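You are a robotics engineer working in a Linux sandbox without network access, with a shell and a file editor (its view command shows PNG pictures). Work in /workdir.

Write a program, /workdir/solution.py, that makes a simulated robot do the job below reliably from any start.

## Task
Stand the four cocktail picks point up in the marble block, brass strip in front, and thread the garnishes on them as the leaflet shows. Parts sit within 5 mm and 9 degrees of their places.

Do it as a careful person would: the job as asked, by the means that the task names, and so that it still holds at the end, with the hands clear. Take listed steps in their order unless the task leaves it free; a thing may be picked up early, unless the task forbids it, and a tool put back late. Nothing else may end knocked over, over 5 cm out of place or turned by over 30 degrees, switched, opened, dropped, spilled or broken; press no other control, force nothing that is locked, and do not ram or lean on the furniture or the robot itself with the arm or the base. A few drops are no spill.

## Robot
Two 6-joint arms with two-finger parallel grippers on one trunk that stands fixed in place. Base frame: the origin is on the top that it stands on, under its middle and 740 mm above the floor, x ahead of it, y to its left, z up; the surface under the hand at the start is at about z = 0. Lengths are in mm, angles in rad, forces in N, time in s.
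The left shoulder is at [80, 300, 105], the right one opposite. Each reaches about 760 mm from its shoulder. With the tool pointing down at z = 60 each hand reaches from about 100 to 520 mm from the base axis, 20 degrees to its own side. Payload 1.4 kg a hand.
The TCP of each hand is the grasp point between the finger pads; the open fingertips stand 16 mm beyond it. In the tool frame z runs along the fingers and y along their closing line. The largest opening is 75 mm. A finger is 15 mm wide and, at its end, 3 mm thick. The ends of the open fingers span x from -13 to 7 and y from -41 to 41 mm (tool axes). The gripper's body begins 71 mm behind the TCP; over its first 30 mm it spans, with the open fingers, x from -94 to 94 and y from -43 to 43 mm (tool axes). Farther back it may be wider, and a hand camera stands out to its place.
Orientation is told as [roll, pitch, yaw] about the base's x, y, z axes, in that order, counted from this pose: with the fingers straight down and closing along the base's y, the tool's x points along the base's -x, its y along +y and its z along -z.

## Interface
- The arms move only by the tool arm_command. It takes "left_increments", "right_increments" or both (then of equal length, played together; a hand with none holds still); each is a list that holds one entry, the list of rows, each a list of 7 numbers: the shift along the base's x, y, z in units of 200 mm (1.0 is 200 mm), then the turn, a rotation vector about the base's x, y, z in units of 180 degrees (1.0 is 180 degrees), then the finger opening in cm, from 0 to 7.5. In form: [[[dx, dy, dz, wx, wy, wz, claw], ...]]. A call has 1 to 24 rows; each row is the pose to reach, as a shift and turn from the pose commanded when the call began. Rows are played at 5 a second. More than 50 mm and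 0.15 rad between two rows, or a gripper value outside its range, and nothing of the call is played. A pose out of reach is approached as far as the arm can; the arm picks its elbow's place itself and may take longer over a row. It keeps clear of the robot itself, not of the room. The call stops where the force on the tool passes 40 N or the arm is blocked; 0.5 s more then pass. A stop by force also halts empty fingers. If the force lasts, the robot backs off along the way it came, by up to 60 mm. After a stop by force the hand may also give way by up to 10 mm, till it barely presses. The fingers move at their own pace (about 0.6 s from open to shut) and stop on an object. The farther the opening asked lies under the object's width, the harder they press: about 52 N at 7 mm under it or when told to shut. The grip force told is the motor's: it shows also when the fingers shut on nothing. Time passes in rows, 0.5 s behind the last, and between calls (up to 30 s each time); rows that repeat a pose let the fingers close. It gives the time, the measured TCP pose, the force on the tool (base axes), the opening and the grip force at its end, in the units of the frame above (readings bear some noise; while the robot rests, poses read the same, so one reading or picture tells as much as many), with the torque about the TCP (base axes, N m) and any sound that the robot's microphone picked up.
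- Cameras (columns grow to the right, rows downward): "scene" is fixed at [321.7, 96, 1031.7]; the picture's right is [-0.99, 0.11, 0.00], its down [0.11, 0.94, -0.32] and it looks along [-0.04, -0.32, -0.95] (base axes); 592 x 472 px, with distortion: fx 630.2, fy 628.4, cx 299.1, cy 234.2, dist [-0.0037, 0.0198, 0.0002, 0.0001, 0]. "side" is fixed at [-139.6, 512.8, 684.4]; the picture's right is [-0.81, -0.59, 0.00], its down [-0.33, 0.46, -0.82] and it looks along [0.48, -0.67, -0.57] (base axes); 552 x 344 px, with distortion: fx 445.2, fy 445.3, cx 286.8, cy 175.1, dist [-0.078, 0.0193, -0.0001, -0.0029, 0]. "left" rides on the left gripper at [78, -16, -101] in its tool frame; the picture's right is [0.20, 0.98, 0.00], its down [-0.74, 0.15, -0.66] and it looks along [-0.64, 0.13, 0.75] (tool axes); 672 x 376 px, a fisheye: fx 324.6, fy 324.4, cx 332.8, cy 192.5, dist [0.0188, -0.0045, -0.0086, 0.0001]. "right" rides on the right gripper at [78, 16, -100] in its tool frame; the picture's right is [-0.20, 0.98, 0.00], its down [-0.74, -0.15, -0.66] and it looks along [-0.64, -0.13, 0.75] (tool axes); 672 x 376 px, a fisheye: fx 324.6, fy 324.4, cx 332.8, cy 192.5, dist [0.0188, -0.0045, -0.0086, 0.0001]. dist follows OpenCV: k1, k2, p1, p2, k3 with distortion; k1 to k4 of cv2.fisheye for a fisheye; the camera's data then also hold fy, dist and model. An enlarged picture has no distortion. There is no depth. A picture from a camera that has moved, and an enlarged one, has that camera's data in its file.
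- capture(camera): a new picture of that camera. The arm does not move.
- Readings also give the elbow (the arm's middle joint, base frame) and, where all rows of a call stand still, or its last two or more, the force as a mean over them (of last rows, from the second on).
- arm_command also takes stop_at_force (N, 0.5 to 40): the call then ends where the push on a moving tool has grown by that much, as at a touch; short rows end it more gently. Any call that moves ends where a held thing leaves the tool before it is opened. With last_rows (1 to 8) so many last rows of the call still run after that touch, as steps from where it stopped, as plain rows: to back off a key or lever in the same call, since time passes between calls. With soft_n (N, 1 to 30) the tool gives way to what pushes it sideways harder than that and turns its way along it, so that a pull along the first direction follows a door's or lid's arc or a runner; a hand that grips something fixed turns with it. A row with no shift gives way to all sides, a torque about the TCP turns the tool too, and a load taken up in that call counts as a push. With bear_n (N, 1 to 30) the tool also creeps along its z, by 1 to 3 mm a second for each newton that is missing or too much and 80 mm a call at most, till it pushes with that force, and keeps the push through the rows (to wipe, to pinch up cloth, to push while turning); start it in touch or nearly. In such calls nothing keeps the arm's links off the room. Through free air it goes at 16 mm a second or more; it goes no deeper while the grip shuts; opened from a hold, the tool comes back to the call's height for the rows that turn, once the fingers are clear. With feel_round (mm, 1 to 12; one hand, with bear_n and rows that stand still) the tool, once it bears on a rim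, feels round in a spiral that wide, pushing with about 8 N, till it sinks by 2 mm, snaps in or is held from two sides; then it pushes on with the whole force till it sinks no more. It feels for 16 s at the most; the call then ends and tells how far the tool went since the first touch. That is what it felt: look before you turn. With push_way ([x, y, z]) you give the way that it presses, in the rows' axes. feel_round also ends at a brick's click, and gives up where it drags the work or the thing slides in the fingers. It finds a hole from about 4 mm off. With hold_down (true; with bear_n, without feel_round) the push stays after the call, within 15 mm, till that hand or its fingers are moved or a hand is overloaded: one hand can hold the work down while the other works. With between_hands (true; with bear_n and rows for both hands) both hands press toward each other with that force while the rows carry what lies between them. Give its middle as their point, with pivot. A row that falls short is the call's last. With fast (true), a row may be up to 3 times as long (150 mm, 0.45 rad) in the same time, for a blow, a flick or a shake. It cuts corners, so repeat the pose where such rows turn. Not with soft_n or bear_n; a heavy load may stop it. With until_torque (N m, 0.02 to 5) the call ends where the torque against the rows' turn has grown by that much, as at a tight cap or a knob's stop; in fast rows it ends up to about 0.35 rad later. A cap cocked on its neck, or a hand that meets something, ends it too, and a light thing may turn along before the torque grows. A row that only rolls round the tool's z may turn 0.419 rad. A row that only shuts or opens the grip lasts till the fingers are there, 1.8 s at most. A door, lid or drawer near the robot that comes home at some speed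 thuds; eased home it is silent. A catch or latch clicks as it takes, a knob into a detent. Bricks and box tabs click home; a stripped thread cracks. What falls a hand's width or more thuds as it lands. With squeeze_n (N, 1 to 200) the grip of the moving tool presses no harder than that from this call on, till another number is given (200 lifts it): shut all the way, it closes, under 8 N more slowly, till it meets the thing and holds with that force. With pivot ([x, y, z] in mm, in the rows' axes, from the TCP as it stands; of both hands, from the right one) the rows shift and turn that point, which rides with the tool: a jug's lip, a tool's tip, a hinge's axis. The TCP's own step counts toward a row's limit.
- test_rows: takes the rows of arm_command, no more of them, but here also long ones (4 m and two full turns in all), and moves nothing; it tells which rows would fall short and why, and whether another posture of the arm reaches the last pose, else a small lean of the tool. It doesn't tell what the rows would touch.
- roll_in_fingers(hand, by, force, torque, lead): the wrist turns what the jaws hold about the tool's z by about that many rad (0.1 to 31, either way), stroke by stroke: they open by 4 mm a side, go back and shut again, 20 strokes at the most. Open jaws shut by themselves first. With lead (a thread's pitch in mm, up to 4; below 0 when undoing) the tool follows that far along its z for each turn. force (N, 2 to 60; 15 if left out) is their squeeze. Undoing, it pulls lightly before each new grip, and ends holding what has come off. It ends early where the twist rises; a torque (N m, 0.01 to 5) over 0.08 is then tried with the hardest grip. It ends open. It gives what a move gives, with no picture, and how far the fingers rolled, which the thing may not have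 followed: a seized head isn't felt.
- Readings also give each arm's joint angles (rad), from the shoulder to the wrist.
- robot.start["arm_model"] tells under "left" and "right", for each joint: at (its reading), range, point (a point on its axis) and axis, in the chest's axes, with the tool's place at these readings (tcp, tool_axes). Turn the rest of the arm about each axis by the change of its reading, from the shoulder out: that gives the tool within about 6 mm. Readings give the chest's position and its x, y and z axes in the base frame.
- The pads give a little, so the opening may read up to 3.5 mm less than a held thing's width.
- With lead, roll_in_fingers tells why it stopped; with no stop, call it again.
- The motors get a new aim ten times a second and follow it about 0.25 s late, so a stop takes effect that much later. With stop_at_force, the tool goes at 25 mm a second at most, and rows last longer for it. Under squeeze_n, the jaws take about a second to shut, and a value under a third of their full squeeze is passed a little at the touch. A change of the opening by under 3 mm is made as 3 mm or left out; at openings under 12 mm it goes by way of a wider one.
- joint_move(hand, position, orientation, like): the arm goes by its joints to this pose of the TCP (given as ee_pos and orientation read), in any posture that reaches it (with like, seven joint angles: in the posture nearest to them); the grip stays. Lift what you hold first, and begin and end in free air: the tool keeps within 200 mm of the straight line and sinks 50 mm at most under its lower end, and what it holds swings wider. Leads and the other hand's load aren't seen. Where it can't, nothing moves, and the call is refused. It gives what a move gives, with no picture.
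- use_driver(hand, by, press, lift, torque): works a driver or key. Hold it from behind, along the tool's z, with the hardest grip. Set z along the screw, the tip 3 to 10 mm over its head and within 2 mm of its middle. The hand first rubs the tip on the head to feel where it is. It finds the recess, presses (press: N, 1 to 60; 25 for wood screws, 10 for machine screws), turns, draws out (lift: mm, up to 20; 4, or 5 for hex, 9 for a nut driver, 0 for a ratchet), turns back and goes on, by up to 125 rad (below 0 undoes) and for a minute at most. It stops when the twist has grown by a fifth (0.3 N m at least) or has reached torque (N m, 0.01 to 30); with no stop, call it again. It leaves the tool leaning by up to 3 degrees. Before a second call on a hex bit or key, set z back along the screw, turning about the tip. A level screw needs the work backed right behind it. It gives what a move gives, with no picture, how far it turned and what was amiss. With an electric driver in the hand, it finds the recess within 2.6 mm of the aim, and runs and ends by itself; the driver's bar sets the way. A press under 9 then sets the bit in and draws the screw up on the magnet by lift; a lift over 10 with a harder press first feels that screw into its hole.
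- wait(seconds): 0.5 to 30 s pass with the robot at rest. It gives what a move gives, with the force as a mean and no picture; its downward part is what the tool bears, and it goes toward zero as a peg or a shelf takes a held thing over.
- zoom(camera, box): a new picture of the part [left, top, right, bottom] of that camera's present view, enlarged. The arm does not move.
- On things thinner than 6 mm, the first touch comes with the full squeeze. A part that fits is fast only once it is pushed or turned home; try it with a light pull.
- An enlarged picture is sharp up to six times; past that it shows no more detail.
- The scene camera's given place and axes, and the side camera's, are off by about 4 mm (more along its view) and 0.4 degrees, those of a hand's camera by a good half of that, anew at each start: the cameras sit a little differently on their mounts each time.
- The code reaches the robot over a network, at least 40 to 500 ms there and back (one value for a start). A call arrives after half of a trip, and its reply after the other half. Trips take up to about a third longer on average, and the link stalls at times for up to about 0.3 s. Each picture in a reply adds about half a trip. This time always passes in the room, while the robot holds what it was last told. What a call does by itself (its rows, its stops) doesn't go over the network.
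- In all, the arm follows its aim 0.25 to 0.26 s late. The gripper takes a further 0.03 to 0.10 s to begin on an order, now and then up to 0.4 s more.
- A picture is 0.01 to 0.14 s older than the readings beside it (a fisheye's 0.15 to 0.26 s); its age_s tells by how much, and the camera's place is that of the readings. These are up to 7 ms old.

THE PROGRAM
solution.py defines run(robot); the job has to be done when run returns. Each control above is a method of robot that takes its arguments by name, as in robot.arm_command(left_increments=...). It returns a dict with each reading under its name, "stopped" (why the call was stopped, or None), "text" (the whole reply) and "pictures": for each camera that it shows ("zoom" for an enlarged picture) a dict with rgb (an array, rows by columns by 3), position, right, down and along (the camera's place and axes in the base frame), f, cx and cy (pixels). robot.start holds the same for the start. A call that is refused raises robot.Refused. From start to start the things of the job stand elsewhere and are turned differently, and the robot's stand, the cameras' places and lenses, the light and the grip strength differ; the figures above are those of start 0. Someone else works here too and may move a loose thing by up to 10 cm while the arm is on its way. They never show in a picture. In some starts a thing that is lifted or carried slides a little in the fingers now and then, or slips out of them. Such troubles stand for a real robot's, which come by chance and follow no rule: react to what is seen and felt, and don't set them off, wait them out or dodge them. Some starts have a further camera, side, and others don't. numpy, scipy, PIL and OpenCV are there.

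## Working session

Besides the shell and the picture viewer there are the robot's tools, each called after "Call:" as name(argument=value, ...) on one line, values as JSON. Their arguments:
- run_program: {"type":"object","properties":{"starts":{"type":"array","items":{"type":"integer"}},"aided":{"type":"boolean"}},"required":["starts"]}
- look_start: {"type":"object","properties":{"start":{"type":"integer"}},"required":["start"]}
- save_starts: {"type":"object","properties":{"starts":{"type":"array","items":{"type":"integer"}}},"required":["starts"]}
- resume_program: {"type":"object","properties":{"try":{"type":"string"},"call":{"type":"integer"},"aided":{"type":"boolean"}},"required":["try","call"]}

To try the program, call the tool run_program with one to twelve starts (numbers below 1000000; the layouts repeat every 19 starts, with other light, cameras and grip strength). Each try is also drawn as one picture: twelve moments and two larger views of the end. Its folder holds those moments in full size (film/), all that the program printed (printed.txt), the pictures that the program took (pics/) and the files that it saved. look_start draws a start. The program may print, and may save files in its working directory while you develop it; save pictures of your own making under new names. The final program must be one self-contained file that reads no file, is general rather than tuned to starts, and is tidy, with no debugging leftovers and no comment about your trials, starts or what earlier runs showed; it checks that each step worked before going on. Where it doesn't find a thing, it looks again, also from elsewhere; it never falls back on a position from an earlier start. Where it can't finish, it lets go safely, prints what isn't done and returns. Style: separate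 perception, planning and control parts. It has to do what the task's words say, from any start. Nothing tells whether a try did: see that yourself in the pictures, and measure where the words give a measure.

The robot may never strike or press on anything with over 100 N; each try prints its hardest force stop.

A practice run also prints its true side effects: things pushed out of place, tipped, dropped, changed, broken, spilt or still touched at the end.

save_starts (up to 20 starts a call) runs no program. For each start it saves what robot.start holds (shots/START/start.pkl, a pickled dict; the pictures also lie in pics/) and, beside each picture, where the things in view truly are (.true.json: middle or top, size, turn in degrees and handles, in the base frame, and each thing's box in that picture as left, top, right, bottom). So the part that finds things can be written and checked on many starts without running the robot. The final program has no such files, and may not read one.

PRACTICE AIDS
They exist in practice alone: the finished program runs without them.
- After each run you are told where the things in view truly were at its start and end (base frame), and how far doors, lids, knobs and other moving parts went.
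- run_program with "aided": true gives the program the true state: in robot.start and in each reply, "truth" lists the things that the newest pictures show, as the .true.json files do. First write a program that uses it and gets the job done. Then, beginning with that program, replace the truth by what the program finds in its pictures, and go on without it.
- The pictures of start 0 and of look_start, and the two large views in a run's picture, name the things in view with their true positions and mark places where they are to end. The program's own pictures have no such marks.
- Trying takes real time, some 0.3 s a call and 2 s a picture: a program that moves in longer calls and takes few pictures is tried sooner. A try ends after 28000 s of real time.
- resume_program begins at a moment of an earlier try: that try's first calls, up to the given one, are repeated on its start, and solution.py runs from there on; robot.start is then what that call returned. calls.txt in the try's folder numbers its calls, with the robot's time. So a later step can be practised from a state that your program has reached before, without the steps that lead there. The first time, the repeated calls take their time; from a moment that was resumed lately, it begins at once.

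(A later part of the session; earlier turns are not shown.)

Call:
run_program(starts=[1014,1105,1106,1107,1108,1109,1110,1111,1112,1113])

```text
start 1014: the program ran to its end; ended at 839 s after 479 calls; force stops 0; side effects: none; picture: runs/026_start1014/film.png
truly, at the start (base frame, mm): marble pick block middle [390.0, -59.0, 17.0], turned -93.0 degrees; steel cocktail pick middle [172.0, -319.0, 64.0], turned -91.0 degrees; red cherry middle [199.0, -115.0, 14.0], turned -91.0 degrees; orange wheel middle [254.0, -164.0, 8.0], turned -91.0 degrees; red cherry middle [201.0, -5.0, 14.0], turned -91.0 degrees; steel cocktail pick middle [217.0, -320.0, 64.0], turned -91.0 degrees; candied ginger middle [189.0, -172.0, 11.0], turned -91.0 degrees; lime wheel middle [142.0, -58.0, 8.0], turned -91.0 degrees; red cherry middle [139.0, -170.0, 14.0], turned -91.0 degrees; steel cocktail pick middle [262.0, -320.0, 64.0], turned -91.0 degrees; green olive middle [145.0, 54.0, 16.0], turned -91.0 degrees; pearl onion middle [205.0, -60.0, 13.0], turned -91.0 degrees; green olive middle [261.0, -91.0, 16.0], turned -91.0 degrees; steel cocktail pick middle [307.0, -321.0, 64.0], turned -91.0 degrees; pineapple cube middle [195.0, 52.0, 13.0], turned -91.0 degrees; orange wheel middle [259.0, 42.0, 8.0], turned -91.0 degrees
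truly, at the end (base frame, mm): marble pick block middle [390.0, -59.0, 17.0], turned -93.0 degrees; steel cocktail pick middle [392.0, -153.0, 68.0], turned -56.0 degrees; red cherry middle [399.0, -30.0, 84.0], turned -162.0 degrees; orange wheel middle [392.0, -153.0, 75.0], turned -133.0 degrees; red cherry middle [402.0, 33.0, 90.0], turned -147.0 degrees; steel cocktail pick middle [397.0, -91.0, 68.0], turned -55.0 degrees; candied ginger middle [399.0, -29.0, 60.0], turned 177.0 degrees; lime wheel middle [400.0, -29.0, 70.0], turned -72.0 degrees; red cherry middle [392.0, -153.0, 89.0], turned 122.0 degrees; steel cocktail pick middle [399.0, -29.0, 68.0], turned -79.0 degrees; green olive middle [396.0, -90.0, 65.0], turned 176.0 degrees; pearl onion middle [396.0, -92.0, 86.0], turned -155.0 degrees; green olive middle [396.0, -92.0, 106.0], turned -139.0 degrees; steel cocktail pick middle [402.0, 33.0, 68.0], turned -71.0 degrees; pineapple cube middle [393.0, -152.0, 62.0], turned 177.0 degrees; orange wheel middle [403.0, 33.0, 76.0], turned -125.0 degrees
calls 479 real 1203 cpu 87 []

start 1105: the program ran to its end; ended at 675 s after 460 calls; force stops 0; side effects: none; picture: runs/026_start1105/film.png
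truly, at the start (base frame, mm): marble pick block middle [452.0, -165.0, 17.0], turned -90.0 degrees; steel cocktail pick middle [217.0, -393.0, 64.0], turned -75.0 degrees; red cherry middle [264.0, -189.0, 14.0], turned -91.0 degrees; orange wheel middle [320.0, -238.0, 8.0], turned -91.0 degrees; red cherry middle [266.0, -79.0, 14.0], turned -91.0 degrees; steel cocktail pick middle [261.0, -381.0, 64.0], turned -75.0 degrees; candied ginger middle [255.0, -246.0, 11.0], turned -91.0 degrees; lime wheel middle [207.0, -133.0, 8.0], turned -91.0 degrees; red cherry middle [205.0, -245.0, 14.0], turned -91.0 degrees; steel cocktail pick middle [304.0, -370.0, 64.0], turned -75.0 degrees; green olive middle [209.0, -21.0, 16.0], turned -91.0 degrees; pearl onion middle [270.0, -134.0, 13.0], turned -91.0 degrees; green olive middle [326.0, -165.0, 16.0], turned -91.0 degrees; steel cocktail pick middle [347.0, -358.0, 64.0], turned -75.0 degrees; pineapple cube middle [259.0, -22.0, 13.0], turned -91.0 degrees; orange wheel middle [324.0, -32.0, 8.0], turned -91.0 degrees
truly, at the end (base frame, mm): marble pick block middle [452.0, -165.0, 17.0], turned -90.0 degrees; steel cocktail pick middle [459.0, -259.0, 68.0], turned -30.0 degrees; red cherry middle [459.0, -136.0, 84.0], turned -121.0 degrees; orange wheel middle [459.0, -259.0, 75.0], turned -113.0 degrees; red cherry middle [459.0, -74.0, 90.0], turned -128.0 degrees; steel cocktail pick middle [459.0, -196.0, 68.0], turned -75.0 degrees; candied ginger middle [459.0, -135.0, 60.0], turned -90.0 degrees; lime wheel middle [460.0, -135.0, 70.0], turned -61.0 degrees; red cherry middle [458.0, -259.0, 89.0], turned -91.0 degrees; steel cocktail pick middle [459.0, -135.0, 68.0], turned -74.0 degrees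; green olive middle [459.0, -196.0, 65.0], turned -174.0 degrees; pearl onion middle [459.0, -196.0, 86.0], turned -137.0 degrees; green olive middle [458.0, -196.0, 106.0], turned -129.0 degrees; steel cocktail pick middle [460.0, -73.0, 68.0], turned -67.0 degrees; pineapple cube middle [459.0, -259.0, 62.0], turned -180.0 degrees; orange wheel middle [460.0, -74.0, 76.0], turned -129.0 degrees
calls 460 real 1050 cpu 85 []

start 1106: the program ran to its end; ended at 818 s after 580 calls; force stops 0; side effects: none; picture: runs/026_start1106/film.png
truly, at the start (base frame, mm): marble pick block middle [459.0, -173.0, 17.0], turned -94.0 degrees; steel cocktail pick middle [241.0, -356.0, 64.0], turned -81.0 degrees; red cherry middle [251.0, -186.0, 14.0], turned -80.0 degrees; orange wheel middle [316.0, -223.0, 8.0], turned -80.0 degrees; red cherry middle [232.0, -78.0, 14.0], turned -80.0 degrees; steel cocktail pick middle [285.0, -348.0, 64.0], turned -81.0 degrees; candied ginger middle [253.0, -244.0, 11.0], turned -80.0 degrees; lime wheel middle [184.0, -142.0, 8.0], turned -80.0 degrees; red cherry middle [204.0, -252.0, 14.0], turned -80.0 degrees; steel cocktail pick middle [330.0, -341.0, 64.0], turned -81.0 degrees; green olive middle [164.0, -32.0, 16.0], turned -80.0 degrees; pearl onion middle [246.0, -131.0, 13.0], turned -80.0 degrees; green olive middle [308.0, -150.0, 16.0], turned -80.0 degrees; steel cocktail pick middle [374.0, -334.0, 64.0], turned -81.0 degrees; pineapple cube middle [214.0, -23.0, 13.0], turned -80.0 degrees; orange wheel middle [279.0, -20.0, 8.0], turned -80.0 degrees
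truly, at the end (base frame, mm): marble pick block middle [459.0, -173.0, 17.0], turned -94.0 degrees; steel cocktail pick middle [461.0, -267.0, 68.0], turned -52.0 degrees; red cherry middle [469.0, -145.0, 84.0], turned -93.0 degrees; orange wheel middle [461.0, -266.0, 75.0], turned -109.0 degrees; red cherry middle [472.0, -83.0, 90.0], turned -129.0 degrees; steel cocktail pick middle [465.0, -206.0, 68.0], turned -79.0 degrees; candied ginger middle [469.0, -144.0, 60.0], turned 176.0 degrees; lime wheel middle [468.0, -144.0, 70.0], turned -24.0 degrees; red cherry middle [461.0, -266.0, 89.0], turned -84.0 degrees; steel cocktail pick middle [469.0, -144.0, 68.0], turned -78.0 degrees; green olive middle [464.0, -205.0, 65.0], turned -152.0 degrees; pearl onion middle [464.0, -206.0, 86.0], turned -136.0 degrees; green olive middle [463.0, -206.0, 106.0], turned -115.0 degrees; steel cocktail pick middle [473.0, -82.0, 68.0], turned -78.0 degrees; pineapple cube middle [460.0, -267.0, 62.0], turned 176.0 degrees; orange wheel middle [472.0, -83.0, 76.0], turned -139.0 degrees
Setback: the marble block is not seen where it should be
calls 580 real 1242 cpu 111 []

start 1107: the program ran to its end; ended at 750 s after 518 calls; force stops 0; side effects: gp olive22 broken; picture: runs/026_start1107/film.png
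truly, at the start (base frame, mm): marble pick block middle [460.0, -225.0, 17.0], turned -89.0 degrees; steel cocktail pick middle [288.0, -426.0, 64.0], turned -93.0 degrees; red cherry middle [276.0, -289.0, 14.0], turned -88.0 degrees; orange wheel middle [334.0, -335.0, 8.0], turned -88.0 degrees; red cherry middle [273.0, -179.0, 14.0], turned -88.0 degrees; steel cocktail pick middle [333.0, -429.0, 64.0], turned -93.0 degrees; candied ginger middle [270.0, -346.0, 11.0], turned -88.0 degrees; lime wheel middle [217.0, -236.0, 8.0], turned -88.0 degrees; red cherry middle [220.0, -347.0, 14.0], turned -88.0 degrees; steel cocktail pick middle [378.0, -431.0, 64.0], turned -93.0 degrees; green olive middle [214.0, -124.0, 16.0], turned -88.0 degrees; pearl onion middle [280.0, -234.0, 13.0], turned -88.0 degrees; green olive middle [337.0, -262.0, 16.0], turned -88.0 degrees; steel cocktail pick middle [423.0, -433.0, 64.0], turned -93.0 degrees; pineapple cube middle [264.0, -122.0, 13.0], turned -88.0 degrees; orange wheel middle [329.0, -130.0, 8.0], turned -88.0 degrees
truly, at the end (base frame, mm): marble pick block middle [460.0, -225.0, 17.0], turned -89.0 degrees; steel cocktail pick middle [469.0, -317.0, 68.0], turned -76.0 degrees; red cherry middle [465.0, -193.0, 84.0], turned -66.0 degrees; orange wheel middle [470.0, -317.0, 75.0], turned -73.0 degrees; red cherry middle [464.0, -132.0, 90.0], turned -118.0 degrees; steel cocktail pick middle [468.0, -256.0, 68.0], turned -84.0 degrees; candied ginger middle [466.0, -193.0, 60.0], turned 2.0 degrees; lime wheel middle [466.0, -193.0, 70.0], turned -132.0 degrees; red cherry middle [468.0, -317.0, 89.0], turned -59.0 degrees; steel cocktail pick middle [467.0, -193.0, 68.0], turned -84.0 degrees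; green olive middle [468.0, -256.0, 106.0], turned -139.0 degrees; pearl onion middle [468.0, -256.0, 86.0], turned -111.0 degrees; green olive middle [468.0, -257.0, 65.0], turned -104.0 degrees; steel cocktail pick middle [465.0, -132.0, 68.0], turned -78.0 degrees; pineapple cube middle [469.0, -317.0, 62.0], turned -88.0 degrees; orange wheel middle [465.0, -132.0, 76.0], turned -125.0 degrees
Setback: the pearl onion is not seen where it should be
calls 518 real 1137 cpu 110 []

start 1108: the program ran to its end; ended at 671 s after 477 calls; force stops 0; side effects: none; picture: runs/026_start1108/film.png
truly, at the start (base frame, mm): marble pick block middle [406.0, -72.0, 17.0], turned -97.0 degrees; steel cocktail pick middle [238.0, -346.0, 64.0], turned -87.0 degrees; red cherry middle [231.0, -126.0, 14.0], turned -93.0 degrees; orange wheel middle [285.0, -177.0, 8.0], turned -93.0 degrees; red cherry middle [238.0, -16.0, 14.0], turned -93.0 degrees; steel cocktail pick middle [283.0, -344.0, 64.0], turned -87.0 degrees; candied ginger middle [220.0, -182.0, 11.0], turned -93.0 degrees; lime wheel middle [177.0, -67.0, 8.0], turned -93.0 degrees; red cherry middle [170.0, -179.0, 14.0], turned -93.0 degrees; steel cocktail pick middle [328.0, -341.0, 64.0], turned -87.0 degrees; green olive middle [183.0, 45.0, 16.0], turned -93.0 degrees; pearl onion middle [240.0, -71.0, 13.0], turned -93.0 degrees; green olive middle [295.0, -104.0, 16.0], turned -93.0 degrees; steel cocktail pick middle [373.0, -339.0, 64.0], turned -87.0 degrees; pineapple cube middle [233.0, 42.0, 13.0], turned -93.0 degrees; orange wheel middle [298.0, 29.0, 8.0], turned -93.0 degrees
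truly, at the end (base frame, mm): marble pick block middle [406.0, -72.0, 17.0], turned -97.0 degrees; steel cocktail pick middle [402.0, -166.0, 68.0], turned -58.0 degrees; red cherry middle [418.0, -42.0, 84.0], turned -138.0 degrees; orange wheel middle [402.0, -166.0, 75.0], turned -142.0 degrees; red cherry middle [426.0, 18.0, 90.0], turned -138.0 degrees; steel cocktail pick middle [410.0, -105.0, 68.0], turned -87.0 degrees; candied ginger middle [418.0, -43.0, 60.0], turned 173.0 degrees; lime wheel middle [417.0, -42.0, 70.0], turned -63.0 degrees; red cherry middle [402.0, -165.0, 89.0], turned 148.0 degrees; steel cocktail pick middle [418.0, -43.0, 68.0], turned -79.0 degrees; green olive middle [410.0, -104.0, 65.0], turned -175.0 degrees; pearl onion middle [410.0, -105.0, 86.0], turned -152.0 degrees; green olive middle [411.0, -104.0, 106.0], turned -138.0 degrees; steel cocktail pick middle [425.0, 18.0, 68.0], turned -64.0 degrees; pineapple cube middle [402.0, -165.0, 62.0], turned 173.0 degrees; orange wheel middle [426.0, 19.0, 76.0], turned -135.0 degrees
calls 477 real 1085 cpu 85 []

start 1109: the program ran to its end; ended at 1011 s after 569 calls; force stops 0; side effects: none; picture: runs/026_start1109/film.png
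truly, at the start (base frame, mm): marble pick block middle [390.0, -59.0, 17.0], turned -93.0 degrees; steel cocktail pick middle [172.0, -319.0, 64.0], turned -91.0 degrees; red cherry middle [199.0, -115.0, 14.0], turned -91.0 degrees; orange wheel middle [254.0, -164.0, 8.0], turned -91.0 degrees; red cherry middle [201.0, -5.0, 14.0], turned -91.0 degrees; steel cocktail pick middle [217.0, -320.0, 64.0], turned -91.0 degrees; candied ginger middle [189.0, -172.0, 11.0], turned -91.0 degrees; lime wheel middle [142.0, -58.0, 8.0], turned -91.0 degrees; red cherry middle [139.0, -170.0, 14.0], turned -91.0 degrees; steel cocktail pick middle [262.0, -320.0, 64.0], turned -91.0 degrees; green olive middle [145.0, 54.0, 16.0], turned -91.0 degrees; pearl onion middle [205.0, -60.0, 13.0], turned -91.0 degrees; green olive middle [261.0, -91.0, 16.0], turned -91.0 degrees; steel cocktail pick middle [307.0, -321.0, 64.0], turned -91.0 degrees; pineapple cube middle [195.0, 52.0, 13.0], turned -91.0 degrees; orange wheel middle [259.0, 42.0, 8.0], turned -91.0 degrees
truly, at the end (base frame, mm): marble pick block middle [390.0, -59.0, 17.0], turned -93.0 degrees; steel cocktail pick middle [393.0, -153.0, 68.0], turned -56.0 degrees; red cherry middle [398.0, -31.0, 84.0], turned -166.0 degrees; orange wheel middle [392.0, -153.0, 75.0], turned -133.0 degrees; red cherry middle [402.0, 32.0, 90.0], turned -151.0 degrees; steel cocktail pick middle [397.0, -91.0, 68.0], turned -56.0 degrees; candied ginger middle [399.0, -29.0, 60.0], turned 178.0 degrees; lime wheel middle [399.0, -28.0, 70.0], turned -64.0 degrees; red cherry middle [392.0, -153.0, 89.0], turned 123.0 degrees; steel cocktail pick middle [399.0, -29.0, 68.0], turned -80.0 degrees; green olive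 middle [398.0, -91.0, 65.0], turned 174.0 degrees; pearl onion middle [396.0, -92.0, 86.0], turned -154.0 degrees; green olive middle [396.0, -92.0, 106.0], turned -140.0 degrees; steel cocktail pick middle [402.0, 32.0, 68.0], turned -80.0 degrees; pineapple cube middle [391.0, -153.0, 62.0], turned 177.0 degrees; orange wheel middle [402.0, 33.0, 76.0], turned -132.0 degrees
calls 569 real 1310 cpu 91 []

start 1110: the program ran to its end; ended at 896 s after 546 calls; force stops 0; side effects: none; picture: runs/026_start1110/film.png
truly, at the start (base frame, mm): marble pick block middle [403.0, -77.0, 17.0], turned -88.0 degrees; steel cocktail pick middle [179.0, -339.0, 64.0], turned -88.0 degrees; red cherry middle [197.0, -148.0, 14.0], turned -90.0 degrees; orange wheel middle [254.0, -196.0, 8.0], turned -90.0 degrees; red cherry middle [198.0, -38.0, 14.0], turned -90.0 degrees; steel cocktail pick middle [224.0, -337.0, 64.0], turned -88.0 degrees; candied ginger middle [189.0, -205.0, 11.0], turned -90.0 degrees; lime wheel middle [139.0, -93.0, 8.0], turned -90.0 degrees; red cherry middle [139.0, -205.0, 14.0], turned -90.0 degrees; steel cocktail pick middle [269.0, -335.0, 64.0], turned -88.0 degrees; green olive middle [140.0, 19.0, 16.0], turned -90.0 degrees; pearl onion middle [202.0, -93.0, 13.0], turned -90.0 degrees; green olive middle [259.0, -123.0, 16.0], turned -90.0 degrees; steel cocktail pick middle [314.0, -333.0, 64.0], turned -88.0 degrees; pineapple cube middle [190.0, 19.0, 13.0], turned -90.0 degrees; orange wheel middle [255.0, 10.0, 8.0], turned -90.0 degrees
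truly, at the end (base frame, mm): marble pick block middle [403.0, -77.0, 17.0], turned -88.0 degrees; steel cocktail pick middle [414.0, -169.0, 68.0], turned -33.0 degrees; red cherry middle [409.0, -47.0, 84.0], turned 159.0 degrees; orange wheel middle [414.0, -170.0, 75.0], turned -111.0 degrees; red cherry middle [406.0, 16.0, 90.0], turned -141.0 degrees; steel cocktail pick middle [412.0, -107.0, 68.0], turned -33.0 degrees; candied ginger middle [409.0, -46.0, 60.0], turned -178.0 degrees; lime wheel middle [411.0, -46.0, 70.0], turned -44.0 degrees; red cherry middle [414.0, -169.0, 89.0], turned 137.0 degrees; steel cocktail pick middle [410.0, -46.0, 68.0], turned -77.0 degrees; green olive middle [412.0, -107.0, 65.0], turned -156.0 degrees; pearl onion middle [412.0, -107.0, 86.0], turned -156.0 degrees; green olive middle [411.0, -108.0, 106.0], turned -136.0 degrees; steel cocktail pick middle [407.0, 16.0, 68.0], turned -71.0 degrees; pineapple cube middle [413.0, -168.0, 62.0], turned -177.0 degrees; orange wheel middle [407.0, 17.0, 76.0], turned -133.0 degrees
calls 546 real 1235 cpu 88 []

start 1111: the program ran to its end; ended at 765 s after 517 calls; force stops 0; side effects: none; picture: runs/026_start1111/film.png
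truly, at the start (base frame, mm): marble pick block middle [410.0, -54.0, 17.0], turned -97.0 degrees; steel cocktail pick middle [280.0, -353.0, 64.0], turned -70.0 degrees; red cherry middle [221.0, -135.0, 14.0], turned -79.0 degrees; orange wheel middle [286.0, -171.0, 8.0], turned -79.0 degrees; red cherry middle [200.0, -27.0, 14.0], turned -79.0 degrees; steel cocktail pick middle [322.0, -337.0, 64.0], turned -69.0 degrees; candied ginger middle [224.0, -192.0, 11.0], turned -79.0 degrees; lime wheel middle [153.0, -92.0, 8.0], turned -79.0 degrees; red cherry middle [175.0, -202.0, 14.0], turned -79.0 degrees; steel cocktail pick middle [364.0, -321.0, 64.0], turned -69.0 degrees; green olive middle [132.0, 18.0, 16.0], turned -79.0 degrees; pearl onion middle [215.0, -80.0, 13.0], turned -79.0 degrees; green olive middle [277.0, -98.0, 16.0], turned -79.0 degrees; steel cocktail pick middle [408.0, -301.0, 64.0], turned -59.0 degrees; pineapple cube middle [181.0, 28.0, 13.0], turned -79.0 degrees; orange wheel middle [246.0, 31.0, 8.0], turned -79.0 degrees
truly, at the end (base frame, mm): marble pick block middle [410.0, -54.0, 17.0], turned -97.0 degrees; steel cocktail pick middle [407.0, -147.0, 68.0], turned -61.0 degrees; red cherry middle [420.0, -24.0, 84.0], turned -138.0 degrees; orange wheel middle [407.0, -147.0, 75.0], turned -104.0 degrees; red cherry middle [428.0, 37.0, 90.0], turned -131.0 degrees; steel cocktail pick middle [414.0, -86.0, 68.0], turned -82.0 degrees; candied ginger middle [421.0, -25.0, 60.0], turned 174.0 degrees; lime wheel middle [421.0, -25.0, 70.0], turned -62.0 degrees; red cherry middle [406.0, -147.0, 89.0], turned 170.0 degrees; steel cocktail pick middle [421.0, -24.0, 68.0], turned -75.0 degrees; green olive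 middle [414.0, -86.0, 65.0], turned -161.0 degrees; pearl onion middle [414.0, -86.0, 86.0], turned -146.0 degrees; green olive middle [414.0, -87.0, 106.0], turned -131.0 degrees; steel cocktail pick middle [429.0, 37.0, 68.0], turned -50.0 degrees; pineapple cube middle [407.0, -149.0, 62.0], turned 170.0 degrees; orange wheel middle [428.0, 38.0, 76.0], turned -134.0 degrees
calls 517 real 1157 cpu 86 []

start 1112: the program ran to its end; ended at 734 s after 530 calls; force stops 0; side effects: none; picture: runs/026_start1112/film.png
truly, at the start (base frame, mm): marble pick block middle [441.0, -162.0, 17.0], turned -86.0 degrees; steel cocktail pick middle [327.0, -440.0, 64.0], turned -68.0 degrees; red cherry middle [269.0, -173.0, 14.0], turned -89.0 degrees; orange wheel middle [327.0, -220.0, 8.0], turned -89.0 degrees; red cherry middle [267.0, -63.0, 14.0], turned -89.0 degrees; steel cocktail pick middle [368.0, -424.0, 64.0], turned -68.0 degrees; candied ginger middle [263.0, -230.0, 11.0], turned -89.0 degrees; lime wheel middle [210.0, -120.0, 8.0], turned -89.0 degrees; red cherry middle [213.0, -232.0, 14.0], turned -89.0 degrees; steel cocktail pick middle [410.0, -407.0, 64.0], turned -68.0 degrees; green olive middle [208.0, -8.0, 16.0], turned -89.0 degrees; pearl onion middle [273.0, -118.0, 13.0], turned -89.0 degrees; green olive middle [331.0, -147.0, 16.0], turned -89.0 degrees; steel cocktail pick middle [452.0, -391.0, 64.0], turned -68.0 degrees; pineapple cube middle [258.0, -6.0, 13.0], turned -89.0 degrees; orange wheel middle [323.0, -14.0, 8.0], turned -89.0 degrees
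truly, at the end (base frame, mm): marble pick block middle [441.0, -162.0, 17.0], turned -86.0 degrees; steel cocktail pick middle [455.0, -255.0, 68.0], turned -49.0 degrees; red cherry middle [442.0, -69.0, 90.0], turned -114.0 degrees; orange wheel middle [455.0, -255.0, 75.0], turned -115.0 degrees; red cherry middle [447.0, -131.0, 84.0], turned -115.0 degrees; steel cocktail pick middle [451.0, -193.0, 68.0], turned -27.0 degrees; candied ginger middle [447.0, -131.0, 60.0], turned -86.0 degrees; lime wheel middle [446.0, -132.0, 70.0], turned -62.0 degrees; red cherry middle [454.0, -254.0, 89.0], turned -92.0 degrees; steel cocktail pick middle [446.0, -131.0, 68.0], turned -78.0 degrees; green olive middle [449.0, -193.0, 65.0], turned -169.0 degrees; pearl onion middle [450.0, -192.0, 86.0], turned -133.0 degrees; green olive middle [451.0, -193.0, 106.0], turned -122.0 degrees; steel cocktail pick middle [443.0, -69.0, 68.0], turned -76.0 degrees; pineapple cube middle [455.0, -255.0, 62.0], turned -177.0 degrees; orange wheel middle [442.0, -69.0, 76.0], turned -129.0 degrees
Setback: the cherry is not seen where it should be
calls 530 real 1156 cpu 108 []

start 1113: the program ran to its end; ended at 806 s after 493 calls; force stops 0; side effects: none; picture: runs/026_start1113/film.png
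truly, at the start (base frame, mm): marble pick block middle [450.0, -169.0, 17.0], turned -94.0 degrees; steel cocktail pick middle [294.0, -360.0, 64.0], turned -88.0 degrees; red cherry middle [277.0, -180.0, 14.0], turned -93.0 degrees; orange wheel middle [331.0, -231.0, 8.0], turned -93.0 degrees; red cherry middle [282.0, -70.0, 14.0], turned -93.0 degrees; steel cocktail pick middle [339.0, -358.0, 64.0], turned -88.0 degrees; candied ginger middle [266.0, -237.0, 11.0], turned -93.0 degrees; lime wheel middle [221.0, -122.0, 8.0], turned -93.0 degrees; red cherry middle [216.0, -234.0, 14.0], turned -93.0 degrees; steel cocktail pick middle [384.0, -357.0, 64.0], turned -88.0 degrees; green olive middle [227.0, -10.0, 16.0], turned -93.0 degrees; pearl onion middle [284.0, -125.0, 13.0], turned -93.0 degrees; green olive middle [340.0, -158.0, 16.0], turned -93.0 degrees; steel cocktail pick middle [429.0, -356.0, 64.0], turned -88.0 degrees; pineapple cube middle [277.0, -13.0, 13.0], turned -93.0 degrees; orange wheel middle [341.0, -25.0, 8.0], turned -93.0 degrees
truly, at the end (base frame, mm): marble pick block middle [450.0, -169.0, 17.0], turned -94.0 degrees; steel cocktail pick middle [451.0, -262.0, 68.0], turned -86.0 degrees; red cherry middle [459.0, -139.0, 84.0], turned -120.0 degrees; orange wheel middle [451.0, -263.0, 75.0], turned -120.0 degrees; red cherry middle [465.0, -78.0, 90.0], turned -135.0 degrees; steel cocktail pick middle [456.0, -202.0, 68.0], turned -85.0 degrees; candied ginger middle [460.0, -140.0, 60.0], turned -95.0 degrees; lime wheel middle [460.0, -139.0, 70.0], turned -68.0 degrees; red cherry middle [450.0, -263.0, 89.0], turned -97.0 degrees; steel cocktail pick middle [460.0, -139.0, 68.0], turned -79.0 degrees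; green olive middle [455.0, -202.0, 65.0], turned -167.0 degrees; pearl onion middle [455.0, -201.0, 86.0], turned -135.0 degrees; green olive middle [457.0, -203.0, 106.0], turned -120.0 degrees; steel cocktail pick middle [465.0, -78.0, 68.0], turned -79.0 degrees; pineapple cube middle [450.0, -261.0, 62.0], turned 175.0 degrees; orange wheel middle [465.0, -78.0, 76.0], turned -140.0 degrees
calls 493 real 1141 cpu 84 []
```

```bash
cd /workdir && ls && wc -l src/* && ls runs | tail -30
```

```text
ba.py
bias.py
build.py
dev
dips.py
dv.py
e1.py
e10.py
e2.py
e3.py
e4.py
e5.py
e6.py
e7.py
e8.py
e9.py
ed.py
fits.py
geo.py
grips.py
kin.py
lib.py
mont.py
nt.sh
pb.py
pics
probe_base.py
runs
shots
show.py
solution.py
src
src_014
src_019
src_024
start0
t1.py
t10.py
t11.py
t12.py
t13.py
t14.py
t15.py
t16.py
t17.py
t18.py
t19.py
t2.py
t20.py
t21.py
t22.py
t23.py
t24.py
t25.py
t26.py
t27.py
t28.py
t29.py
t3.py
t30.py
t31.py
t32.py
t33.py
t34.py
t35.py
t36.py
t37.py
t38.py
t39.py
t4.py
t40.py
t41.py
t42.py
t43.py
t44.py
t45.py
t46.py
t47.py
t48.py
t49.py
t5.py
t50.py
t51.py
t52.py
t53.py
t54.py
t55.py
t6.py
t7.py
t8.py
t9.py
v
  217 src/a_base.py
  134 src/b_things.py
  250 src/c_camera.py
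  312 src/d_find.py
   44 src/e_eye.py
  169 src/f_plan.py
  155 src/g_arm.py
  246 src/h_job.py
 1527 total
022_start101
022_start1020
022_start606
023_start1003
023_start1008
023_start101
023_start1020
023_start1023
024_start1003
024_start1020
025_start1003
025_start1006
025_start1014
025_start1016
025_start1101
025_start1102
025_start1103
025_start1104
025_start1105
025_start1106
026_start1014
026_start1105
026_start1106
026_start1107
026_start1108
026_start1109
026_start1110
026_start1111
026_start1112
026_start1113
```

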